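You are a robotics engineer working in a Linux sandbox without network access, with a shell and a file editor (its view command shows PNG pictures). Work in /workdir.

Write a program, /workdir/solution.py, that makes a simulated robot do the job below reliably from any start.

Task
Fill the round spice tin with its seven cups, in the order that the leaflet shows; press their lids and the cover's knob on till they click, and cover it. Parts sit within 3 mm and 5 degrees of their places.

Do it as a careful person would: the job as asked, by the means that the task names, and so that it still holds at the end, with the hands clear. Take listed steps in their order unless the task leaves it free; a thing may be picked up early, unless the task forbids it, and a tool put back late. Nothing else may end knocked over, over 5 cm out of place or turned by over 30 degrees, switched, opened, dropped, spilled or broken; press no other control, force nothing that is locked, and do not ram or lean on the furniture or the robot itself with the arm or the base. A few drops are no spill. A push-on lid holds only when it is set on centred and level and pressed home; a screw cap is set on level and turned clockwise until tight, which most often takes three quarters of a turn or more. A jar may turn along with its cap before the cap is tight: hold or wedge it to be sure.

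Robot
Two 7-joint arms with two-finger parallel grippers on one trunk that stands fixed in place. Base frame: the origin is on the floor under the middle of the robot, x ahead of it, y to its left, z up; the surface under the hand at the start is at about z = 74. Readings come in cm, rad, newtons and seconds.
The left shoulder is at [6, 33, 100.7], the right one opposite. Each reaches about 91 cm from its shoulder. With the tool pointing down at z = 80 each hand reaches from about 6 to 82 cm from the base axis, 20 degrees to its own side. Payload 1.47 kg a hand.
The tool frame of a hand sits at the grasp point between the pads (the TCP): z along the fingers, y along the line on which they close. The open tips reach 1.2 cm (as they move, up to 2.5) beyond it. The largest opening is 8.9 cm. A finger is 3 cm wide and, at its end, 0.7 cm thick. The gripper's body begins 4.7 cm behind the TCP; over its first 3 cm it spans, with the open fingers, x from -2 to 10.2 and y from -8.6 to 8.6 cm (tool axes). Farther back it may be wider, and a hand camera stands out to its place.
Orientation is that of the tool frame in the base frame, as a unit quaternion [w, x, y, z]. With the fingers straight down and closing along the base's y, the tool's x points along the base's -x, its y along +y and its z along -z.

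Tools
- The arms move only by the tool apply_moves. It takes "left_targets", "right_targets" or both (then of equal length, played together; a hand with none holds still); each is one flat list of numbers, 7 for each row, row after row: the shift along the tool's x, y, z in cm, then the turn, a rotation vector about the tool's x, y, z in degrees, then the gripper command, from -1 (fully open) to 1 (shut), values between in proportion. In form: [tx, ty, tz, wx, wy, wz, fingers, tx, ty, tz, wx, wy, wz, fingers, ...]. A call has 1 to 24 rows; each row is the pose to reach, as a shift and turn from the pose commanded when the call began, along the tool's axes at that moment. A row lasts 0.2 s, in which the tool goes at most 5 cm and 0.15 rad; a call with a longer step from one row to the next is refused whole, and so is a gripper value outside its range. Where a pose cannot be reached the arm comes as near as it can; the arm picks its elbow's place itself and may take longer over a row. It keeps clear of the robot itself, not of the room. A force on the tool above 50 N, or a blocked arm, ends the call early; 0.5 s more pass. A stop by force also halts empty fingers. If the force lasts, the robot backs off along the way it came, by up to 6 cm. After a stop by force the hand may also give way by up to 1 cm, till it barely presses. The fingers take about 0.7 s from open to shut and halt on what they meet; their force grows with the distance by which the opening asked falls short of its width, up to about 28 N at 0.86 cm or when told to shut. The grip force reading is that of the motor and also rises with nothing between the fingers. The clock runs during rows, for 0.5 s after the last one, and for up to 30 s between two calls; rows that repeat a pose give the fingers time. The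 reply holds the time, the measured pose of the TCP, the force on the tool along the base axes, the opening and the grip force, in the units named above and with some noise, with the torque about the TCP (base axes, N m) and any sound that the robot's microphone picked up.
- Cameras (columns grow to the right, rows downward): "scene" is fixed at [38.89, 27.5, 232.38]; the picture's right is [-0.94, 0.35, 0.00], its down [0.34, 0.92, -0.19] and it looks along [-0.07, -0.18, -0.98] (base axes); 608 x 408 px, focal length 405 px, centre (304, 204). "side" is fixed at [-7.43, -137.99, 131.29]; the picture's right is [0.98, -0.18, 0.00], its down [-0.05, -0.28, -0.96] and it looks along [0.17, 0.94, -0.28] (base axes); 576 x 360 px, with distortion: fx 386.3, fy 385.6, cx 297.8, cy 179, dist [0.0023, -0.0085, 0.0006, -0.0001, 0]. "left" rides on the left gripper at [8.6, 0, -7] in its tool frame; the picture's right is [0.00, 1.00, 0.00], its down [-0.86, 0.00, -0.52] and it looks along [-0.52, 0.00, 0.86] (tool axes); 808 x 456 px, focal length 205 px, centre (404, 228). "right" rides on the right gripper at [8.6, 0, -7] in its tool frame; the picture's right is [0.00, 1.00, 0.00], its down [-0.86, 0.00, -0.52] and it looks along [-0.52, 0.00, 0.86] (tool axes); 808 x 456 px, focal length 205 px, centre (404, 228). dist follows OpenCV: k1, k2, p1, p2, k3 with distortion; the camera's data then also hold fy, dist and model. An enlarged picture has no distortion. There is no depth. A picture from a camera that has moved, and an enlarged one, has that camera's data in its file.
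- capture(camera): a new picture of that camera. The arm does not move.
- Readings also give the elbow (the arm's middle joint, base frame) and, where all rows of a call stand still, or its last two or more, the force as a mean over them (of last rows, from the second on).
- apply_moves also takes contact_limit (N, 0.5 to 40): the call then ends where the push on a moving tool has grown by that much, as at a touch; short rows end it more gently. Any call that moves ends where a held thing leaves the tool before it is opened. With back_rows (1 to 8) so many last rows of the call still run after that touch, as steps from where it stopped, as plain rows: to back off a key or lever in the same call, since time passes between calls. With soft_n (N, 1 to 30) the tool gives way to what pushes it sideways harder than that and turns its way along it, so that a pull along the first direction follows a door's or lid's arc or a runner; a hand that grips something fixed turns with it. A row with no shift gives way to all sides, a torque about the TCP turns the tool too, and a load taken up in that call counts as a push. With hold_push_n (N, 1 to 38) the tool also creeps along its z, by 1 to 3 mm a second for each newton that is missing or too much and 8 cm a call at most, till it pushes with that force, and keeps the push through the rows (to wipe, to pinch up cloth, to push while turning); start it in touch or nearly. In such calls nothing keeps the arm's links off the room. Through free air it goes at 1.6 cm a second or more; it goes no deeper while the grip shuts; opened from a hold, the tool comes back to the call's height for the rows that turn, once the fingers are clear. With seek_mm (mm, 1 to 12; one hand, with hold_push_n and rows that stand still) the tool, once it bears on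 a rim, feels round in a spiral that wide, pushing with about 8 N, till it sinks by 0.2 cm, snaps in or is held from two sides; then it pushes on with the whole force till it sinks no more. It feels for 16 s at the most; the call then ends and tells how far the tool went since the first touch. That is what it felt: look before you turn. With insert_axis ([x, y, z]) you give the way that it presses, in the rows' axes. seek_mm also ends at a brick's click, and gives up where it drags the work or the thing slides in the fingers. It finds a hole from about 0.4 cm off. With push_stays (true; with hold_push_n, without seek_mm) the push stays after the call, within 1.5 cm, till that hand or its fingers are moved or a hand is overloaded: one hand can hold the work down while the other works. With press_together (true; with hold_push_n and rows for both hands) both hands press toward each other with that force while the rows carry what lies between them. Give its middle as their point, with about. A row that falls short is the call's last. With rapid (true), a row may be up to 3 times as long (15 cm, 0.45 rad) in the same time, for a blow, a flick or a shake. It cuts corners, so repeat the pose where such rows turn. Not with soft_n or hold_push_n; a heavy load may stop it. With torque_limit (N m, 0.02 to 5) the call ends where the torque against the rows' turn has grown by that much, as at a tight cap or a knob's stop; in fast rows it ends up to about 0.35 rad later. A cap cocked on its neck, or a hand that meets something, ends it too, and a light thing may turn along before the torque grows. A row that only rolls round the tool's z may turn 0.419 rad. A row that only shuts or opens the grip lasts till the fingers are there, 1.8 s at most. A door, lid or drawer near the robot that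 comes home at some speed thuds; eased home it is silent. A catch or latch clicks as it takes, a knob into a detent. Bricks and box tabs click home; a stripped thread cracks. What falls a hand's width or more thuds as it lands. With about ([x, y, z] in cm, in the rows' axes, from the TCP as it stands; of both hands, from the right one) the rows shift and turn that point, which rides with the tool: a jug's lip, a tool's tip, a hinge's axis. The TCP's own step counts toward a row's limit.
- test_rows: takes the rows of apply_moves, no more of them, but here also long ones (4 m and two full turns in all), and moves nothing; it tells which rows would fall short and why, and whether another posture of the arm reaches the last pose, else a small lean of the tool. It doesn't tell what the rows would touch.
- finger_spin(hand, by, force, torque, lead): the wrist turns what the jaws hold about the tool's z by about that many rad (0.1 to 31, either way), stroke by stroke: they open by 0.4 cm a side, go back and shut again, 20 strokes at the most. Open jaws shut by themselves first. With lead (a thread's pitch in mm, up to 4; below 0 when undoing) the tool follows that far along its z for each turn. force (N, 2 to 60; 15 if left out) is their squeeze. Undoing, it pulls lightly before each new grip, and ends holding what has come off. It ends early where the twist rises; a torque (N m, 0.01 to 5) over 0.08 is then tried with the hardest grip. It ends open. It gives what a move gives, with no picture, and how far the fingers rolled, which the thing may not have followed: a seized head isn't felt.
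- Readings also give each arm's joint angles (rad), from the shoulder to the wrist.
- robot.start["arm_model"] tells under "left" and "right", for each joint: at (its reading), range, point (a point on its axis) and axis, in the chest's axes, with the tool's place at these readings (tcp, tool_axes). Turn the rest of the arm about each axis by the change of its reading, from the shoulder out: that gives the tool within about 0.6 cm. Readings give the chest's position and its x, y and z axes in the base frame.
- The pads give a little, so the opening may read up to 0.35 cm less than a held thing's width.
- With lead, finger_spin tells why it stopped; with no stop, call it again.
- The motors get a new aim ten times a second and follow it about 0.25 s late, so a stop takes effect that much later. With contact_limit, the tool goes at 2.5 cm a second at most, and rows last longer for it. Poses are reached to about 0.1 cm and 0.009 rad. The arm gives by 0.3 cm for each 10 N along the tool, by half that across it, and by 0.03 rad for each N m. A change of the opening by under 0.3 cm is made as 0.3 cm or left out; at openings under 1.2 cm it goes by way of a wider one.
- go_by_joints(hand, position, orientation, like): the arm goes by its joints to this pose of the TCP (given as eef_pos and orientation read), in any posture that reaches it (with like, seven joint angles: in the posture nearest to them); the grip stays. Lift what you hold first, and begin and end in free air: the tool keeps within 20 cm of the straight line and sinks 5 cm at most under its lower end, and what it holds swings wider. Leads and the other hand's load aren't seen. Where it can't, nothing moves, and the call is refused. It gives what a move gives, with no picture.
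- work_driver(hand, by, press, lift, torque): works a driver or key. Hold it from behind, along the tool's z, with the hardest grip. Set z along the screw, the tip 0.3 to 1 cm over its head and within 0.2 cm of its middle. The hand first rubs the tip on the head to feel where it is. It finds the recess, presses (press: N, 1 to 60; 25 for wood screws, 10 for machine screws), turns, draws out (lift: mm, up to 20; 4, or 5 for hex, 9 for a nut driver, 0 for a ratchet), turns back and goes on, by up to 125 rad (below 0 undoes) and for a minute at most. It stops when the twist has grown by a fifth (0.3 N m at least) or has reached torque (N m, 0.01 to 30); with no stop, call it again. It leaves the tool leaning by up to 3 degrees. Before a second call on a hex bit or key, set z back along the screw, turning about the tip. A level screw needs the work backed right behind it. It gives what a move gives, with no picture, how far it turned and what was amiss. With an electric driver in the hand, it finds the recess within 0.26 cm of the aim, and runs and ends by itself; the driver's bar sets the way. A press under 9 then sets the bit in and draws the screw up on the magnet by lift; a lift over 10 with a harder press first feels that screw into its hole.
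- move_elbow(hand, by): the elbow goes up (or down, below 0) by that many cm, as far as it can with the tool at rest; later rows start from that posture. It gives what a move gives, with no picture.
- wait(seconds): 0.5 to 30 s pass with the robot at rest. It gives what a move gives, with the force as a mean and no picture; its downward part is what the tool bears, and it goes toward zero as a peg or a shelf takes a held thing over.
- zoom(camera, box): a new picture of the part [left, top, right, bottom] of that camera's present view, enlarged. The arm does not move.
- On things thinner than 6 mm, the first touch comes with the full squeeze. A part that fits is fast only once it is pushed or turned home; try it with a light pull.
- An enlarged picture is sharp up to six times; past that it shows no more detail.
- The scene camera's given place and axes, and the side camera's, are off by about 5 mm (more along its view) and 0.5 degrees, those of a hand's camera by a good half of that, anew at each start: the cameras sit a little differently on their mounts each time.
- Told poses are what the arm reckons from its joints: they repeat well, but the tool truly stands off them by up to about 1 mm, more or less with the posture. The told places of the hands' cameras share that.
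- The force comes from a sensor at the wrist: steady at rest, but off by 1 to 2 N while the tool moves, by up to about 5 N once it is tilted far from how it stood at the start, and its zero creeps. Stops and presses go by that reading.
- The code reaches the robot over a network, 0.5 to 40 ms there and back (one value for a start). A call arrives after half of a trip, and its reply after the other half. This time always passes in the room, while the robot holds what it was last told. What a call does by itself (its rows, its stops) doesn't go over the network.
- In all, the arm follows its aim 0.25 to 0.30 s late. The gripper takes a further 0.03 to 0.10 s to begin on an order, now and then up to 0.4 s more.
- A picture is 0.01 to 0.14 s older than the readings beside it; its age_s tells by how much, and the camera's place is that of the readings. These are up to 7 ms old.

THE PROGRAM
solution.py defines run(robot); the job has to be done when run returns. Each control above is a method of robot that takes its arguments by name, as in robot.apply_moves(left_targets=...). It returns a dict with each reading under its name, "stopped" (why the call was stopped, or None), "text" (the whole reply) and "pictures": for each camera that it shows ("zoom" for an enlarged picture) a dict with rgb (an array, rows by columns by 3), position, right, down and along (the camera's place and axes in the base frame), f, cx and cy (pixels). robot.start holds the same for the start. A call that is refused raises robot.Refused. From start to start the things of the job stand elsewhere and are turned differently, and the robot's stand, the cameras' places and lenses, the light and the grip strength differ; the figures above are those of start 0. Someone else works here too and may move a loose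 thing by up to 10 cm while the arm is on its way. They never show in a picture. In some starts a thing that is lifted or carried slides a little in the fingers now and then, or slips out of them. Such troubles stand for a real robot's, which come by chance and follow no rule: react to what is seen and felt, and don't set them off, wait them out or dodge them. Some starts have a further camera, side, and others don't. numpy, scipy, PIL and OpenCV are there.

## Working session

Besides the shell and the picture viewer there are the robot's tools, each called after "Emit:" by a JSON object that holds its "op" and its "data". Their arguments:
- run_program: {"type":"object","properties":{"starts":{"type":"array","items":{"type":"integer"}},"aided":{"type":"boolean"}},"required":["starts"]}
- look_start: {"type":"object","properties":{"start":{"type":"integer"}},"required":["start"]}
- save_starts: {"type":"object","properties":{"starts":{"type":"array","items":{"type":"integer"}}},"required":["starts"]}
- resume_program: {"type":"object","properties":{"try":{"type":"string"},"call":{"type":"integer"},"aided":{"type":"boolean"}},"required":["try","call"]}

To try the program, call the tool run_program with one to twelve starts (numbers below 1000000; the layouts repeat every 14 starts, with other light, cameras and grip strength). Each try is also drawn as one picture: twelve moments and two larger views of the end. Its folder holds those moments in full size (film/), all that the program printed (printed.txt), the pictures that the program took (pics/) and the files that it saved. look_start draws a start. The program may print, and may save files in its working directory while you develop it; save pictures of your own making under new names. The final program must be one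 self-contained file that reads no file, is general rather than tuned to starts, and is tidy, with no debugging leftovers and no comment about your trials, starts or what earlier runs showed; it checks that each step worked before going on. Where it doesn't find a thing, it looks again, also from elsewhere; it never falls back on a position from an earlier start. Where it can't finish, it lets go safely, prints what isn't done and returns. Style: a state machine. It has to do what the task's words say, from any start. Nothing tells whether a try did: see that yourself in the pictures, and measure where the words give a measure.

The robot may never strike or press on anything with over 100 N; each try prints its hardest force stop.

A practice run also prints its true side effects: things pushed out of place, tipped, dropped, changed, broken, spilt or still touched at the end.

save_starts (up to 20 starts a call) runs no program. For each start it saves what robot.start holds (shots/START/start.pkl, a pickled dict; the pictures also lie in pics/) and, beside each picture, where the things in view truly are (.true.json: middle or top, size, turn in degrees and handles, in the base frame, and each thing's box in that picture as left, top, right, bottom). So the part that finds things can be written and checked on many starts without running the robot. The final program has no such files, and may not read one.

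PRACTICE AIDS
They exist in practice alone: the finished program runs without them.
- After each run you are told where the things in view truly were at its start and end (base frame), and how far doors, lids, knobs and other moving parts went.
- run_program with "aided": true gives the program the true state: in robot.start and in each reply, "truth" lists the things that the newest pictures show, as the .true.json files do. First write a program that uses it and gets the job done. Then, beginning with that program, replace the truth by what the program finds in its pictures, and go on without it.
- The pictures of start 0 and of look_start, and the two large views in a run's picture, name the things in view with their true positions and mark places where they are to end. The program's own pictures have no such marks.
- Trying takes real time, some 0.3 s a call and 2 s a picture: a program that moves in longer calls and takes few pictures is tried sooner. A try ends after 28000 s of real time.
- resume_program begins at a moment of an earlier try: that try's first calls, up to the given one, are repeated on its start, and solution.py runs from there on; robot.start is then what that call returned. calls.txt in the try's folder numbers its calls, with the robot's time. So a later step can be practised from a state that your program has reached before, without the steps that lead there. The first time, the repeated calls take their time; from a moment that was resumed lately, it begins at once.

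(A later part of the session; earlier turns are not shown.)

```bash
cd /workdir; ls; cmp solution.py final_v2.py && echo same; cat src/p*.py | cmp - solution.py && echo src-same; wc -l src/*.py; cat tmp/sub.py; cat tmp/r8.py
```

```text
__pycache__
data
exp.py
final_v1.py
final_v2.py
kinlib.py
lib0.py
lib1.py
pics
runs
shots
solution.py
src
src_final1
src_final2
src_v16
src_v19
src_v23
src_v24
src_v25
src_v26
start0
tmp
vis0.py
same
src-same
  142 src/p1_head.py
   98 src/p2_chain.py
  103 src/p3_arm.py
  209 src/p4_view.py
  259 src/p5_scene.py
  135 src/p5z_finder.py
  238 src/p6_plan.py
  376 src/p7_job.py
 1560 total
def sub(f,a,b):
    f='/workdir/src/'+f;s=open(f).read();assert s.count(a)==1,(f,a,s.count(a));open(f,'w').write(s.replace(a,b))
def cut(f,a,b,new):
    f='/workdir/src/'+f;s=open(f).read();i=s.index(a);j=s.index(b,i) if b else len(s);open(f,'w').write(s[:i]+new+s[j:])
exec(open('/workdir/tmp/common.py').read())
SS=namedtuple('SS','kind name xy score view');names=[*LEAFLET,*['lid']*7,'knob','cover','tin']
for f in sorted(glob.glob('data/sight_*.pkl')):
    st=int(f.split('start')[1][:-4]);S=[SS(*x) for x in pickle.load(open(f,'rb'))];T=TRUTH[st%14];G=identify(S,names,.7)
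    T=[(tname(x[0]),np.array(x[1][:2])) for x in T] if not isinstance(T[0],dict) else [(tname(x['name']),np.array(x['centre'][:2])) for x in T]
    E={id(g):min([length(middle(g)-p) for n,p in T if n==g[0].name] or [0]) for g in G};k=lambda n:[g for g in G if g[0].kind==n]
    print(st,st%14,len(G),' '.join(f"{n} {max([E[id(g)] for g in k(n)] or [9]):.2f}/{min([certainty(g) for g in k(n)] or [0]):.1f}" for n in RINGS))
```

```bash
cd /workdir; cat src/p1_head.py src/p5_scene.py
```

```text
"""Fill the spice tin as its leaflet shows, press the lids and the knob home, and cover the tin.

Lengths are in cm, forces in N, and angles in degrees unless they are joint angles.
"""
from collections import namedtuple
from dataclasses import dataclass, replace
from itertools import product

import cv2
import numpy as np
from scipy.ndimage import gaussian_filter1d
from scipy.optimize import least_squares
from scipy.spatial.transform import Rotation

TABLE = 74.0
WORK_AREA = np.array([[22.0, -60.0], [102.0, 78.0]])
MOUNT_SPREAD = np.array([0.3, 0.3, 0.3, 0.006, 0.006, 0.006, 0.01])    # a camera's shift, turn and change of scale
UP = np.array([0.0, 0.0, 1.0])
FULLY_OPEN = 8.88

# The tint of each spice: brightness, red over green and blue over green, as logarithms against the table's.
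SPICES = {
    "turmeric": (0.1, 0.43, -1.44),
    "mustard": (-0.6, 0.19, 0.08),
    "urad": (0.7, 0.14, -0.07),
    "chilli": (-0.25, 1.27, -0.12),
    "cumin": (-0.1, 0.38, -0.37),
    "cardamom": (0.05, -0.12, -0.56),
    "masoor": (0.15, 0.77, -0.54),
}
TINTS = {"table": (-0.1, 0.0, 0.0), "white": (0.8, 0.11, 0.02), "black": (-0.4, 0.1, 0.06), **SPICES}

# The circle by which each kind of thing is found: its radius, its height over the thing's foot,
# and whether the picture grows brighter (1), darker (-1) or either (0) on crossing it outward.
Ring = namedtuple("Ring", "radius height contrast")
RINGS = {
    "cup": Ring(2.27, 3.92, 0),
    "lid": Ring(1.9, 0.95, 1),
    "knob": Ring(1.4, 2.6, 0),
    "cover": Ring(9.92, 1.13, -1),
    "tin": Ring(9.65, 6.55, -1),
}
# The circles that make up each kind's outline from close by.
OUTLINES = {
    "cup": [Ring(2.2, 4.0, 0)],
    "lid": [Ring(2.01, 1.02, 1), Ring(2.51, 1.02, -1)],
    "knob": [Ring(1.4, 2.35, 1), Ring(1.12, 2.7, 0), Ring(1.4, 1.3, 1), Ring(1.03, 0, 1)],
    "cover": [RINGS["cover"]],
    "tin": [RINGS["tin"]],
}
WELL = Ring(2.5, 2.1, 0)
WELL_PITCH = 6.18

# The leaflet: turmeric goes in the middle, then the others go round it clockwise from the back left.
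# Each has the bearing of its well from the middle of the tin.
LEAFLET = {"turmeric": None, "mustard": 30, "urad": -30, "chilli": -90, "cumin": -150, "cardamom": 150, "masoor": 90}

# Each kind as upright cylinders (radius, top).
BODIES = {
    "cup": [(2.3, 4.0)],
    "lid": [(2.55, 0.95), (0.65, 2.0)],
    "knob": [(1.4, 2.7)],
    "cover": [(10.1, 1.35), (0.4, 2.3)],
    "tin": [(9.65, 2.1)],
}
# The kinds that can fall, as cylinders (radius, from, to) along their axis. A fallen thing is taken by the first
# cylinder, whose middle counts as the thing's middle.
PROFILES = {
    "cup": [(2.3, -2.0, 2.0)],
    "lid": [(2.53, -0.5, 0.5), (2.0, 0.5, 0.5), (0.62, 0.4, 1.5)],
    "knob": [(1.4, -0.6, 0.45), (1.12, 0.8, 0.8), (1.03, -1.9, -0.7)],
    "cover": [(1.4, -0.6, 0.45), (1.12, 0.8, 0.8), (10.0, -3.2, -2.1)],
}
# A ball within each that shows its colour from all sides: how far along the axis it lies, and its radius.
CORES = {"cup": (0.0, 1.2), "lid": (1.0, 0.45), "knob": (0.0, 0.45), "cover": (0.0, 0.45)}

# How each kind is held: its width there, the room added for the open fingers, the height that no corner of a
# finger may pass, and the lowest and highest that the finger tips may be at its axis. Heights are over its foot.
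Hold = namedtuple("Hold", "width room floor low high")
HOLDS = {
    "cup": Hold(4.6, 1.1, 1.5, 2.5, 2.6),
    "lid": Hold(1.3, 1.4, 1.05, 1.05, 1.3),
    "knob": Hold(2.8, 1.4, 0.4, 0.9, 1.3),
    "cover": Hold(2.8, 1.4, 1.75, 2.0, 2.6),
    "top": Hold(0.0, 0.0, 0.0, 0.0, 0.1),
}

# How each kind goes on what takes it: the heights of its foot, over the other's, where it begins to enter
# and where it comes to rest, the play between them, and how much farther it goes as it clicks.
Fit = namedtuple("Fit", "entry rest play click")
FITS = {
    "cup": Fit(2.1, 0.4, 0.2, 0.0),
    "lid": Fit(4.0, 3.45, 0.1, 0.15),
    "knob": Fit(2.35, 1.4, 0.1, 0.1),
    "cover": Fit(6.55, 5.6, 0.15, 0.0),
}
CARRY_HEIGHT = TABLE + 9.5
LEAST_ROOM = 0.6
HARDEST_PRESS = 40.0

# The parts of a hand camera's picture that are used: clear of the fingers, all before the gripper's body,
# and round what the fingers hold.
FAR_BOX, WIDE_BOX, CLOSE_BOX = [167, 0, 641, 268], [107, 0, 701, 335], [244, 155, 564, 335]


class Trouble(Exception):
    """A step did not go as it should."""


def unit(angle):
    """Level unit vectors (x, y) for directions in degrees."""
    angle = np.radians(angle)
    return np.stack([np.cos(angle), np.sin(angle)], -1)


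def bearing(vector):
    return np.degrees(np.arctan2(vector[..., 1], vector[..., 0]))


def wrap(angle, period=360.0):
    return (angle + period / 2) % period - period / 2


def length(vector):
    return np.linalg.norm(vector, axis=-1)


def at_height(xy, z):
    xy = np.asarray(xy, float)[..., :2]
    return np.concatenate([xy, np.broadcast_to(z, xy.shape[:-1])[..., None]], -1)


def attitude(yaw, lean):
    """Tool axes: the camera stands out toward yaw, and the fingers lean that way from straight down."""
    yaw, lean = np.broadcast_arrays(np.radians(yaw), np.radians(lean))
    cy, sy, cl, sl = np.cos(yaw), np.sin(yaw), np.cos(lean), np.sin(lean)
    rows = [[cy * cl, sy, cy * sl], [sy * cl, -cy, sy * sl], [sl, 0 * sl, -cl]]
    return np.moveaxis(np.array(rows), (0, 1), (-2, -1))


def yaw_and_lean(rot):
    return bearing(rot[:2, 1]) + 90, bearing(np.array([-rot[2, 2], rot[2, 0]]))


# ---------------------------------------------------------------------------------------------
# What is on the table

def table_tint(views):
    """The tint of the table, which fills most of the work area, in one camera's pictures."""
    grid = level_grid([32, -40], [80, 40], 0.5, TABLE)
    return np.median(np.vstack([view.sample(grid, view.tints)[view.shows(grid)] for view in views]), 0)


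def group(sightings, tolerance):
    """Sightings grouped by the thing that they show, the best of each group first."""
    groups = []
    for sighting in sorted(sightings, key=lambda s: -s.score):
        for members in groups:
            if members[0].name == sighting.name and length(middle(members) - sighting.xy) < tolerance:
                if all(s.view is not sighting.view for s in members):
                    members.append(sighting)
                break
        else:
            groups.append([sighting])
    return groups


def certainty(sightings):
    """How sure a group of sightings is: 0 to 3."""
    return sum(s.score for s in sightings[:3])


def middle(sightings):
    return np.average([s.xy for s in sightings], axis=0, weights=[s.score for s in sightings])


def identify(sightings, wanted, tolerance):
    """The surest groups of sightings that fit a list of names, with no two things in one place.
    The large things go first, so what lies in the tin is not taken to be on the table."""
    chosen, wanted = [], list(wanted)
    for members in sorted(group(sightings, tolerance), key=lambda g: (RINGS[g[0].kind].radius < 5, -certainty(g))):
        place, radius = middle(members), RINGS[members[0].kind].radius
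        apart = all(length(place - middle(other)) > radius + RINGS[other[0].kind].radius for other in chosen)
        if certainty(members) > 1 and apart and members[0].name in wanted:
            wanted.remove(members[0].name)
            chosen.append(members)
    return chosen


def calibrate(arms, groups):
    """Find the errors of the cameras' mounts that make the sightings of each thing agree."""

    def misfit(errors):
        for arm, error in zip(arms, errors.reshape(len(arms), -1)):
            arm.mount_error = error * MOUNT_SPREAD
        misses = [errors]
        for members in groups:
            places, weights = np.array([s.xy for s in members]), np.array([s.score for s in members])
            misses.append(np.ravel((places - np.average(places, 0, weights)) * weights[:, None] / 0.05))
        return np.concatenate(misses)

    misfit(least_squares(misfit, np.zeros(len(MOUNT_SPREAD) * len(arms)), loss="soft_l1").x)


def extent(kind, cosine):
    """How far a thing reaches from its middle, in a direction that has this cosine with its axis."""
    sine = np.sqrt(np.maximum(1 - cosine ** 2, 0))
    return np.max([radius * sine + end * cosine for radius, *ends in PROFILES[kind] for end in ends], 0)


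@dataclass(eq=False)
class Thing:
    kind: str
    name: str
    foot: np.ndarray        # straight under its middle, at the height of its lowest point
    base: object = None     # what it has been set on or in
    seated: bool = False    # whether it is known to sit right there
    fast: bool = False      # whether it has clicked there
    axis: object = None     # where its top points, if it has fallen and is not known to be upright
    yaw: float = 0.0        # how it is turned, if that shows
    swell: float = 0.0      # by what share it last looked too large

    @property
    def xy(self):
        return self.foot[:2]

    @property
    def fallen(self):
        return self.axis is not None

    @property
    def on_its_back(self):
        """Whether it is a lid that has turned over too far for one hand to set it right."""
        return self.kind == "lid" and self.fallen and self.axis[2] < -0.3

    @property
    def astray(self):
        """Whether it is neither standing on the table nor where it was set."""
        return self.fallen or self.foot[2] > TABLE and not self.base

    @property
    def body(self):
        if not self.fallen:
            return BODIES[self.kind]
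        radius = extent(self.kind, np.linspace(-1, 1, 21) * length(self.axis[:2])).max()
        return [(radius, extent(self.kind, self.axis[2]) + extent(self.kind, -self.axis[2]))]

    @property
    def top(self):
        return self.foot + self.body[-1][1] * UP

    @property
    def done(self):
        return self.kind == "tin" or self.fast or self.seated and not FITS[self.kind].click

    def lines(self):
        """Points on the circles that make up its outline."""
        rings = [*OUTLINES[self.kind], *BODIES[self.kind], (BODIES[self.kind][0][0], 0)]
        points = np.array([circle(height * UP, radius, 36) for radius, height, *_ in rings])
        if self.fallen:
            angles = [bearing(self.axis), np.degrees(np.arccos(self.axis[2]))]
            turn = Rotation.from_euler("ZY", angles, degrees=True).as_matrix()
            points = (points - extent(self.kind, -1) * UP) @ turn.T + extent(self.kind, -self.axis[2]) * UP
        return self.foot + points

    def note_click(self):
        self.seated, self.fast, self.foot = True, True, self.foot - FITS[self.kind].click * UP


class Scene:
    """The things of the job, and a height map of everything else."""

    CELL = 0.4
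    LEVELS = np.array([0, 1.5, 3, 4.5, 6, 7.5, 9, 10.5, 12, 14, 17])

    def __init__(self, things, views, earlier=None):
        self.things = things
        self.tin, self.cover = self.named("tin"), self.named("cover")
        grid = level_grid(*WORK_AREA, self.CELL, TABLE)
        shown, clear = np.zeros((2, len(self.LEVELS), *grid.shape[:2]))
        for view in views:
            mask = self.open_table(view)
            for level, height in enumerate(self.LEVELS):
                points = grid + height * UP
                inside = view.shows(points)
                shown[level] += inside
                clear[level] += inside & (view.sample(points, mask) > 200)
        free = clear > 0
        bare = cv2.morphologyEx(np.uint8(clear[0] > 0.3 * shown[0]), cv2.MORPH_CLOSE, np.ones((3, 3)))
        self.bare = self.CELL * cv2.distanceTransform(bare, cv2.DIST_L2, 5)
        self.ever_bare = np.pad(self.bare[1:-1, 1:-1] > 1, 1) | (earlier.ever_bare if earlier else False)
        before_table = np.cumsum(self.bare > 2, 0) == 0
        free[0] = (bare > 0) | before_table & (grid[..., 0] < 38) & (abs(grid[..., 1]) < 42)
        self.room = np.array([self.CELL * cv2.distanceTransform(np.uint8(layer), cv2.DIST_L2, 5) - self.CELL
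                              for layer in np.logical_or.accumulate(free)])

    def named(self, name):
        return next(thing for thing in self.things if thing.name == name)

    def carried_by(self, base):
        return [thing for thing in self.things if thing.base is base]

    def open_table(self, view):
        """A mask of the picture: where it shows bare table or a thing of the job."""
        tints = cv2.GaussianBlur(view.tints, (0, 0), 1.2) - view.arm.table_tint
        table = (length(tints[..., 1:]) < 0.06) & (tints[..., 0] < 0.5) & (tints[..., 0] > -1.1)
        mask = cv2.morphologyEx(np.uint8(table) * 255, cv2.MORPH_OPEN, np.ones((5, 5)))
        for thing in self.things:
            radius, top = thing.body[0][0] + 0.8, max(RINGS[thing.kind].height, thing.body[0][1])
            outline = circle(thing.foot + np.outer([0, top], UP), radius, 24).reshape(-1, 3)
            if view.shows(outline, -60).any():
                cv2.fillConvexPoly(mask, cv2.convexHull(np.int32(np.clip(view.project(outline), -5000, 5000))), 255)
        return mask

    def cells(self, points):
        index = np.int32((points[..., :2] - WORK_AREA[0]) / self.CELL + 0.5)
        return tuple(np.moveaxis(np.clip(index, 0, np.array(self.bare.shape) - 1), -1, 0))

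    def clearance(self, points, radii, ignore=()):
        """For each set of balls (the last axis but one), the gap to the nearest obstacle."""
        z = points[..., 2] - radii
        level = np.maximum(np.searchsorted(self.LEVELS, z - TABLE - 0.3) - 1, 0)
        gap = self.room[(level, *self.cells(points))] - radii
        for thing in self.things:
            if thing in ignore:
                continue
            out, over = length(points[..., :2] - thing.xy), points[..., 2] - thing.foot[2]
            faces = [(out - radius, over - top) for radius, top in thing.body]
            if thing.kind == "tin":
                faces.append((abs(out - RINGS["tin"].radius + 0.1) - 0.1, over - RINGS["tin"].height))
            for beside, above in faces:
                apart = np.hypot(np.maximum(beside, 0), np.maximum(above, 0)) + np.minimum(np.maximum(beside, above), 0)
                gap = np.minimum(gap, apart - radii)
        return gap.min(-1)

    def well(self, spice, xy=None, yaw=None):
        xy, yaw = self.tin.xy if xy is None else xy, self.tin.yaw if yaw is None else yaw
        return xy if LEAFLET[spice] is None else xy + WELL_PITCH * unit(yaw + LEAFLET[spice])

    def seat(self, thing, base):
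        """Where a thing's foot is when it is on its base."""
        return np.r_[self.well(thing.name) if thing.kind == "cup" else base.xy, base.foot[2] + FITS[thing.kind].rest]

    def shift(self, thing, xy):
        """Note a thing's new place; what it carries goes with it."""
        thing.foot = at_height(xy, thing.foot[2])
        for part in self.carried_by(thing):
            self.shift(part, self.seat(part, thing))

    def tin_circles(self, xy, yaw):
        """For each spice, the circle that shows on top of its place, as (foot, ring), if the tin stands so."""
        for spice in LEAFLET:
            cup = self.named(spice)
            top = (self.carried_by(cup) or [cup])[0] if cup.base else self.tin
            yield at_height(self.well(spice, xy, yaw), top.foot[2]), RINGS[top.kind] if cup.base else WELL

    def measure_tin(self, view):
        """Find the tin's place and turn from its rim and its wells. Returns whether the picture bore them out."""
        rim, _, share = view.fit(self.tin.foot, OUTLINES["tin"], (0.8, 0.3))
        if share < 0.3:
            return False
        yaws = self.tin.yaw + np.arange(-30, 30, 1.5)
        yaw = yaws[sum(view.outline(feet, [ring]) for feet, ring in self.tin_circles(rim[:2], yaws)).argmax()]
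        for band in (0.35, 0.25):
            edges = [view.cast(view.edge(foot, ring, band, [ring]), foot[2] + ring.height)
                     for foot, ring in self.tin_circles(rim[:2], yaw)]

            def gaps(values):
                pairs = zip(edges, self.tin_circles(rim[:2], values[0]))
                return np.hstack([length((edge - foot)[:, :2]) - ring.radius for edge, (foot, ring) in pairs] + [0])

            yaw = least_squares(gaps, [yaw], loss="cauchy", f_scale=0.1).x[0]
        if (abs(gaps([yaw])) < 0.15).sum() < 80:
            return False
        self.tin.yaw = yaw
        self.shift(self.tin, rim)
        return True

    def measure(self, thing, view):
        """Measure a thing anew in a picture from close by. Returns how far that is from where it was thought
        to be. A picture that only grazes the thing bears it out, but does not place it."""
        before = thing.xy
        if thing is self.tin:
            found = self.measure_tin(view)
        else:
            rings = OUTLINES[thing.kind]
            foot = view.search(level_grid(before - 0.96, before + 1, 0.08, thing.foot[2]), rings)
            foot, thing.swell, share = view.fit(foot, rings, (0.22, 0.15))
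            found = share > 0.25 and abs(thing.swell) < 0.02 + 0.2 / rings[0].radius
            if found and view.slant(thing.top) < 2:
                self.shift(thing, foot)
        if not found:
            raise Trouble(f"the {thing.name} is not to be seen where it was")
        return length(thing.xy - before)

    def confirm(self, thing, view):
        """Make sure from a picture that a thing sits where it was put."""
        self.measure(thing, view)
        if thing.base and length(thing.xy - self.seat(thing, thing.base)[:2]) > 0.45:
            raise Trouble(f"the {thing.name} is not in its place")
        thing.seated = thing.base is not None
```

```bash
cd /workdir; cat src/p7_job.py
```

```text
# ---------------------------------------------------------------------------------------------
# The job

# The poses from which the left hand looks over the table; the right hand's mirror them. The second tour is
# for when the first has missed something, or the job is stuck.
TOURS = (
    [(50, 18, 112, -140, 0), (52, 27, 110, -80, 0), (42, 25, 108, 0, 10), (60, 26, 108, 20, 20), (62, 10, 108, -15, 28),
     (46, 6, 96, 0, 0), (54, 10, 96, -150, 0)],
    [(36, 8, 102, -90, 10), (40, 8, 112, -60, 0), (40, 22, 110, 60, 10), (56, 20, 108, 50, 20), (64, 22, 104, -20, 30),
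     (66, 0, 104, -50, 28)],
)
PATIENCE = 10


class Job:
    """A state machine: each state does one step, checks it, and returns the state to follow.

    survey > choose > look > approach > grasp > carry > aim > set_down > release > check > choose ... > finish
             choose > press > check
             choose > look > approach > grasp > carry > put_aside > check
             choose > straddle > grasp > (hand_over) > carry > put_aside > survey

    A step that goes wrong leads to recover, which puts down what is held and starts from a new survey.
    A part is put aside on the table if it has to change hands, does not sit right or does not click,
    and to stand it there again after a fall.
    """

    def __init__(self, robot):
        self.robot, self.arms = robot, [Arm(robot, "left"), Arm(robot, "right")]
        self.planner = Planner(self.arms)
        names = [*LEAFLET, *["lid"] * len(LEAFLET), "knob", "cover", "tin"]
        self.things = [Thing("cup" if name in SPICES else name, name, np.zeros(3)) for name in names]
        self.scene = self.arm = self.thing = self.base = self.plan = None
        self.grip = None    # from the TCP to the foot of the held thing, in the tool's frame
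        self.attempt = 0    # how often the present state has come round since a part was last done

    def run(self):
        state, visits = self.begin, []
        while state:
            visits.append((state, self.undone()))
            self.attempt = visits.count(visits[-1])
            state = state if self.attempt <= PATIENCE else self.give_up
            try:
                state = state()
            except (Trouble, self.robot.Refused) as trouble:
                print(f"In {state.__name__}: {trouble}.")
                state = None if state == self.give_up else self.recover
        print("Not done: " + ", ".join(self.undone()) + "." if self.undone() else "The tin is filled and covered.")

    # Helpers

    def undone(self):
        return [thing.name for thing in self.things if not thing.done]

    def travel(self, arm, goal):
        """Take an arm to a pose, with the other arm out of the way."""
        self.park(self.planner.other(arm))
        self.fly(arm, goal)

    def fly(self, arm, goal):
        """Take an arm through free air to a pose."""
        held = self.thing if self.grip is not None and arm is self.arm else None
        poses = self.planner.route(arm, arm.pose, goal, arm.width, held, self.grip)
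        if poses is None:
            raise Trouble(f"no clear way for the {arm.name} arm")
        arm.follow(poses)

    def park(self, *arms):
        for arm in arms:
            if not arm.resting:
                self.fly(arm, arm.rest_pose)

    def rise(self):
        """Go straight up until the finger tips, and what they hold, are at the height for carrying."""
        arm = self.arm
        under_tips = arm.pos + finger_tip(arm.width) * arm.rot[:, 2] - 1.3 * UP
        lowest = under_tips if self.grip is None else self.held_foot()
        if lowest[2] < CARRY_HEIGHT - 0.3 and not arm.move(arm.aim + (CARRY_HEIGHT - lowest[2]) * UP):
            raise Trouble(arm.hindrance)

    def descend(self, z, step):
        self.arm.lower(z, step)
        if self.arm.pos[2] > z + 0.3:
            raise Trouble(f"something is in the way of the fingers at the {self.thing.name}")

    def let_go(self):
        if self.arm.opening == 0:
            self.arm.move(opening=self.arm.width + LEAST_ROOM)
        self.grip = None
        self.rise()

    def held_foot(self):
        return self.arm.pos + self.arm.rot @ self.grip

    def check_grip(self):
        """A fallen part may turn as the fingers shut on it, so its width is not known."""
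        if not self.arm.holding or not self.thing.fallen and abs(self.arm.width - self.plan.hold.width + 0.06) > 0.35:
            raise Trouble(f"the fingers do not hold the {self.thing.name}")

    def goal(self):
        return self.scene.seat(self.thing, self.base) if self.plan.spot is None else self.plan.spot

    def look_round(self, tour):
        """The pictures that both hands take on a tour."""
        views = []
        for arm in self.arms:
            self.arm = arm
            for pose in tour:
                self.travel(arm, np.array(pose) * [1, arm.side, 1, arm.side, 1])
                if arm.opening < FULLY_OPEN - 0.5:
                    arm.move(opening=FULLY_OPEN)
                views.append(arm.look(FAR_BOX))
            if arm.table_tint is None:
                arm.table_tint = table_tint(views[-len(tour):])
        return views

    def standing(self, loose, views):
        """The groups of sightings that show these things standing on the table. A fallen part can pass for one
        that stands, so of its like only those count that are still where they stood."""
        sightings = [sighting for view in views for sighting in view.sightings(RINGS)]
        names, doubtful = [thing.name for thing in loose], [thing.name for thing in loose if thing.astray]
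        for tolerance in (1.6, 0.5) if self.scene is None else ():
            groups = identify(sightings, names, tolerance)
            calibrate(self.arms, [members for members in groups if members[0].kind in ("cup", "lid")])
        return [members for members in identify(sightings, names, 0.7) if members[0].name not in doubtful
                or any(length(thing.xy - middle(members)) < 0.7 and not thing.astray for thing in loose)]

    # States

    def begin(self):
        """Turn the elbows in, and the hands so that their cameras face outward."""
        for self.arm in self.arms:
            self.arm.go([*self.arm.pos, 0, 0])
        return self.survey

    def survey(self):
        """Look over the table with both hands, and find whatever has not been put in place yet.
        A cover that has gone astray may hide the tin."""
        tin_shows = not (self.scene and self.scene.cover.astray)
        loose = [thing for thing in self.things if not thing.seated and (tin_shows or thing.kind != "tin")]
        loose.sort(key=lambda thing: (thing.base is not None, thing.astray))
        views = []
        for tour in TOURS:
            views += self.look_round(tour)
            groups = self.standing(loose, views)
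            if len(groups) == len(loose) and self.attempt < 3:
                break
        for members in groups:
            thing = next(thing for thing in loose if thing.name == members[0].name)
            loose.remove(thing)
            thing.foot, thing.base, thing.axis = at_height(middle(members), TABLE), None, None
        if loose and not self.scene:
            raise Trouble(f"cannot find the {loose[0].name}")
        missing = [thing for thing in loose if thing.astray or not thing.base and thing.kind not in ("tin", "cover")]
        find_astray(self.scene, missing, views)
        scene = self.scene = self.planner.scene = Scene(self.things, views, self.scene)
        scene.shift(scene.cover, scene.cover.xy)
        views.sort(key=lambda view: view.slant(scene.tin.foot))
        if tin_shows and not any(scene.measure_tin(view) for view in views):
            raise Trouble("cannot make out the tin's wells")
        return self.choose

    def choose(self):
        """Pick the next part: the cups in the leaflet's order, then each lid, the knob, and the cover."""
        scene = self.scene
        cups = [scene.named(spice) for spice in LEAFLET]
        lids = [thing for thing in self.things if thing.kind == "lid" and not thing.base]
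        lids.sort(key=lambda lid: -lid.top[2] if lid.astray else 0)
        steps = [(cup, scene.tin) for cup in cups] + [((scene.carried_by(cup) or lids).pop(0), cup) for cup in cups]
        for self.thing, self.base in steps + [(scene.named("knob"), scene.cover), (scene.cover, scene.tin)]:
            if not self.thing.seated:
                self.plan = self.planner.transfer(self.thing, scene.seat(self.thing, self.base), self.arms)
                self.arm = self.plan.arm
                return self.straddle if self.thing.fallen else self.look
            if not self.thing.done:
                return self.press
        return self.finish

    def look(self):
        """Measure the part from close by. The cover will hide the tin, so the tin is measured beforehand."""
        thing, arm = self.thing, self.arm
        if thing is self.scene.cover and self.plan.spot is None:
            self.travel(arm, lookout(self.plan.place, self.goal()))
            self.scene.measure(self.base, arm.look(WIDE_BOX))
        self.travel(arm, lookout(self.plan.pick, thing.foot))
        return self.choose if self.scene.measure(thing, arm.look(WIDE_BOX)) > 0.8 else self.approach

    def approach(self):
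        """Bring the open fingers down round the part, looking just above it and again when there."""
        thing, arm, hold = self.thing, self.arm, self.plan.hold
        pick = grasp_poses(hold, thing.foot, arm.yaw, arm.lean)[0]
        arm.move(raised(pick, thing.foot)[:3], opening=hold.width + hold.room, rest=3)
        for z, step in ((pick[2] + 3, 0.3), (pick[2], 0.15)):
            self.descend(z, step)
            if self.scene.measure(thing, arm.look(WIDE_BOX if thing is self.scene.cover else CLOSE_BOX)) > 0.6:
                raise Trouble(f"the {thing.name} has moved")
            arm.nudge(at_height(grasp_poses(hold, thing.foot, arm.yaw, arm.lean)[0], z))
        return self.grasp

    def straddle(self):
        """Bring the open fingers down round a fallen part."""
        arm, pick, hold = self.arm, self.plan.pick, self.plan.hold
        self.travel(arm, raised(pick, self.thing.foot))
        arm.move(opening=hold.width + hold.room, rest=3)
        self.descend(pick[2], 0.15)
        return self.grasp

    def grasp(self):
        """Shut the fingers and lift. A fallen part may be caught on something, so its weight is tried first."""
        thing, arm, idle = self.thing, self.arm, min(self.arm.force[2], 0)
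        arm.move(opening=0)
        self.check_grip()
        grip = (thing.foot - arm.pos) @ arm.rot * [1, 0, 1]
        if thing.fallen and thing is not self.scene.cover:
            arm.move(arm.aim + UP, step=0.3, rest=2)
            if arm.force[2] < idle - 3:
                arm.move(arm.aim - UP, step=0.3)
                raise Trouble(f"the {thing.name} is caught")
        self.grip = grip
        self.rise()
        return self.hand_over if thing.on_its_back and arm.width > 4.5 else self.carry

    def hand_over(self):
        """Turn a lid over by passing it to the other hand, which takes it by its knob and goes on with it."""
        thing, giver, taker, hold = self.thing, self.arm, self.planner.other(self.arm), HOLDS["lid"]
        seat = self.scene.seat(thing, self.base)
        onward = self.planner.transfer(replace(thing, foot=MEETING, axis=None), seat, [taker])
        lean = np.clip((giver.lean + righting_turn(thing, giver.yaw) % 360) / 2, 60, 115)
        self.travel(giver, meeting_pose(giver, lean, self.grip + extent("lid", -thing.axis[2]) * giver.rot[2]))
        self.fly(taker, meeting_pose(taker, lean, [0, 0, 10]))
        taker.move(opening=hold.width + 1, rest=3)
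        taker.advance(taker.rot[:, 2], meeting_pose(taker, lean, [0, 0, finger_tip(hold.width)])[:3], 0.15)
        taker.move(taker.aim - 0.15 * taker.rot[:, 2])
        taker.move(opening=0)
        if taker.holding:
            self.arm, self.plan, thing.foot = taker, onward._replace(pick=onward.place), onward.spot
            self.grip = (onward.spot - onward.place[:3]) @ attitude(*onward.place[3:])
        free = self.planner.other(self.arm)
        free.move(opening=free.width + 2)
        free.move(free.aim - 8 * free.rot[:, 2])
        return self.carry

    def carry(self):
        self.travel(self.arm, lookout(self.plan.place, self.goal()))
        self.check_grip()
        return self.aim if self.plan.spot is None else self.put_aside

    def put_aside(self):
        """Set the part down on the table. After a fall, a new survey tells how things stand now."""
        thing, arm, place, astray = self.thing, self.arm, self.plan.place, self.thing.astray
        arm.move(at_height(place, arm.aim[2]))
        self.descend(place[2] + 2.5, 0.3)
        arm.lower(TABLE, 0.1)
        thing.foot, thing.base = self.plan.spot, None
        self.let_go()
        arm.move(lookout(place, thing.foot)[:3])
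        return self.survey if astray else self.check

    def aim(self):
        """Measure what takes the part, and how the part now lies in the fingers: it may have slid down."""
        thing, arm = self.thing, self.arm
        view = arm.look(WIDE_BOX)
        if thing is not self.scene.cover and self.scene.measure(self.base, view) > 0.8:
            raise Trouble(f"the {self.base.name} has moved")
        if thing is not self.scene.cover:
            view = arm.look(CLOSE_BOX)
        rings, grasped, slides = OUTLINES[thing.kind], self.held_foot(), np.arange(0, 1.6, 0.05)
        foot = view.search(grasped - np.outer(slides, UP), rings, 1 - 0.3 * slides)
        foot, _, share = view.fit(foot, rings, (0.22, 0.15), (0.07, 0.07, 0.5, 0.025), thing.swell)
        if share > 0.2:
            self.grip = (at_height(foot, min(foot[2], grasped[2])) - arm.pos) @ arm.rot * [1, 0, 1]
        return self.set_down

    def set_down(self):
        """Lower the part to its place. If it rests on a rim, feel for the place round about."""
        arm, fit = self.arm, FITS[self.thing.kind]
        depth = fit.entry - fit.rest
        seated = self.goal() - attitude(arm.yaw, arm.lean) @ self.grip
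        hover, highest, arm.clicked = seated[2] + depth + 0.4, -np.inf, False
        arm.move(at_height(seated, arm.aim[2]))
        arm.lower(hover + 0.1, 0.3)
        for offset in feeling_pattern(1.3 * fit.play):
            if arm.pos[2] > hover + 0.5:
                break
            arm.nudge(at_height(seated[:2] + offset, hover))
            arm.lower(seated[2] - 1.5, 0.1)
            self.check_grip()
            if arm.pos[2] < max(seated[2] + 0.4 * depth, highest - 0.6 * depth):
                return self.release
            highest = max(highest, arm.pos[2])
            arm.move(at_height(arm.aim, hover))
        raise Trouble(f"the {self.thing.name} does not go into its place")

    def release(self):
        thing, arm = self.thing, self.arm
        thing.foot, thing.base = at_height(self.held_foot(), self.goal()[2]), self.base
        if arm.clicked:
            thing.note_click()
        self.let_go()
        arm.move(lookout(self.plan.place, thing.foot)[:3])
        return self.check

    def check(self):
        """See that the part is in its place; if it does not seem so, look again from higher up."""
        thing, arm = self.thing, self.arm
        try:
            self.scene.confirm(thing, arm.look(WIDE_BOX))
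        except Trouble:
            arm.move(arm.aim + 3 * UP)
            self.scene.confirm(thing, arm.look(WIDE_BOX))
        return self.choose

    def press(self):
        """Push on the part's top with shut fingers, harder and harder, until it clicks."""
        thing = self.thing
        self.arm, pose = self.planner.press_stance(thing)
        arm = self.arm
        self.travel(arm, lookout(pose, thing.top))
        self.scene.measure(thing, arm.look(WIDE_BOX))
        pose = grasp_poses(HOLDS["top"], thing.top, arm.yaw, arm.lean)[0]
        arm.move(raised(pose, thing.top)[:3], opening=0, rest=5)
        arm.lower(pose[2] + 0.8, 0.3)
        arm.move(rest=3)
        idle, arm.clicked, thing.seated = arm.force, False, False
        arm.lower(pose[2] - 0.6, 0.12)
        touch, push = arm.pos, np.zeros(3)
        if abs(touch[2] - pose[2]) > 0.45:
            raise Trouble(f"the top of the {thing.name} is not at its height")
        while not arm.clicked and push[2] < HARDEST_PRESS and arm.pos[2] > touch[2] - 0.8:
            if not arm.move(arm.aim + np.r_[0.025 * push[:2], -0.3], step=0.15, rest=2):
                break
            push = arm.force - idle
        arm.move(touch + 0.2 * UP, step=0.3)
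        if not arm.clicked:
            raise Trouble(f"the {thing.name} did not click")
        thing.note_click()
        self.rise()
        arm.move(lookout(pose, thing.top)[:3], opening=4)
        return self.check

    def finish(self):
        self.park(*self.arms)

    def recover(self):
        """Put back what is still held, and draw the hand up. A part that has left the fingers, or keeps giving
        trouble, may lie anyhow. Once the tin is covered there is nothing to survey."""
        thing, arm = self.thing, self.arm
        if self.grip is not None:
            arm.move(rest=4)
        if self.grip is not None and arm.holding:
            self.rise()
            self.travel(arm, raised(self.plan.pick, thing.foot))
            arm.lower(self.plan.pick[2] - 0.8, 0.2)
            if arm.pos[2] > self.plan.pick[2] + 1.5:
                raise Trouble(f"the {thing.name} cannot be put back")
        elif self.grip is not None or thing and not thing.seated and self.attempt > 2:
            thing.base, thing.axis = None, UP
        self.let_go()
        return self.choose if self.scene and self.scene.cover.base else self.survey

    def give_up(self):
        if self.grip is not None:
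            self.arm.lower(self.arm.pos[2] - self.held_foot()[2] + TABLE - 0.5, 0.2)
        self.let_go()
        self.park(*self.arms)


def feeling_pattern(step):
    """Offsets from the middle outward, in rings."""
    return np.vstack([[0, 0]] + [ring * step * unit(np.arange(0, 360, 60 / ring)) for ring in (1, 2, 3)])


def run(robot):
    Job(robot).run()
```

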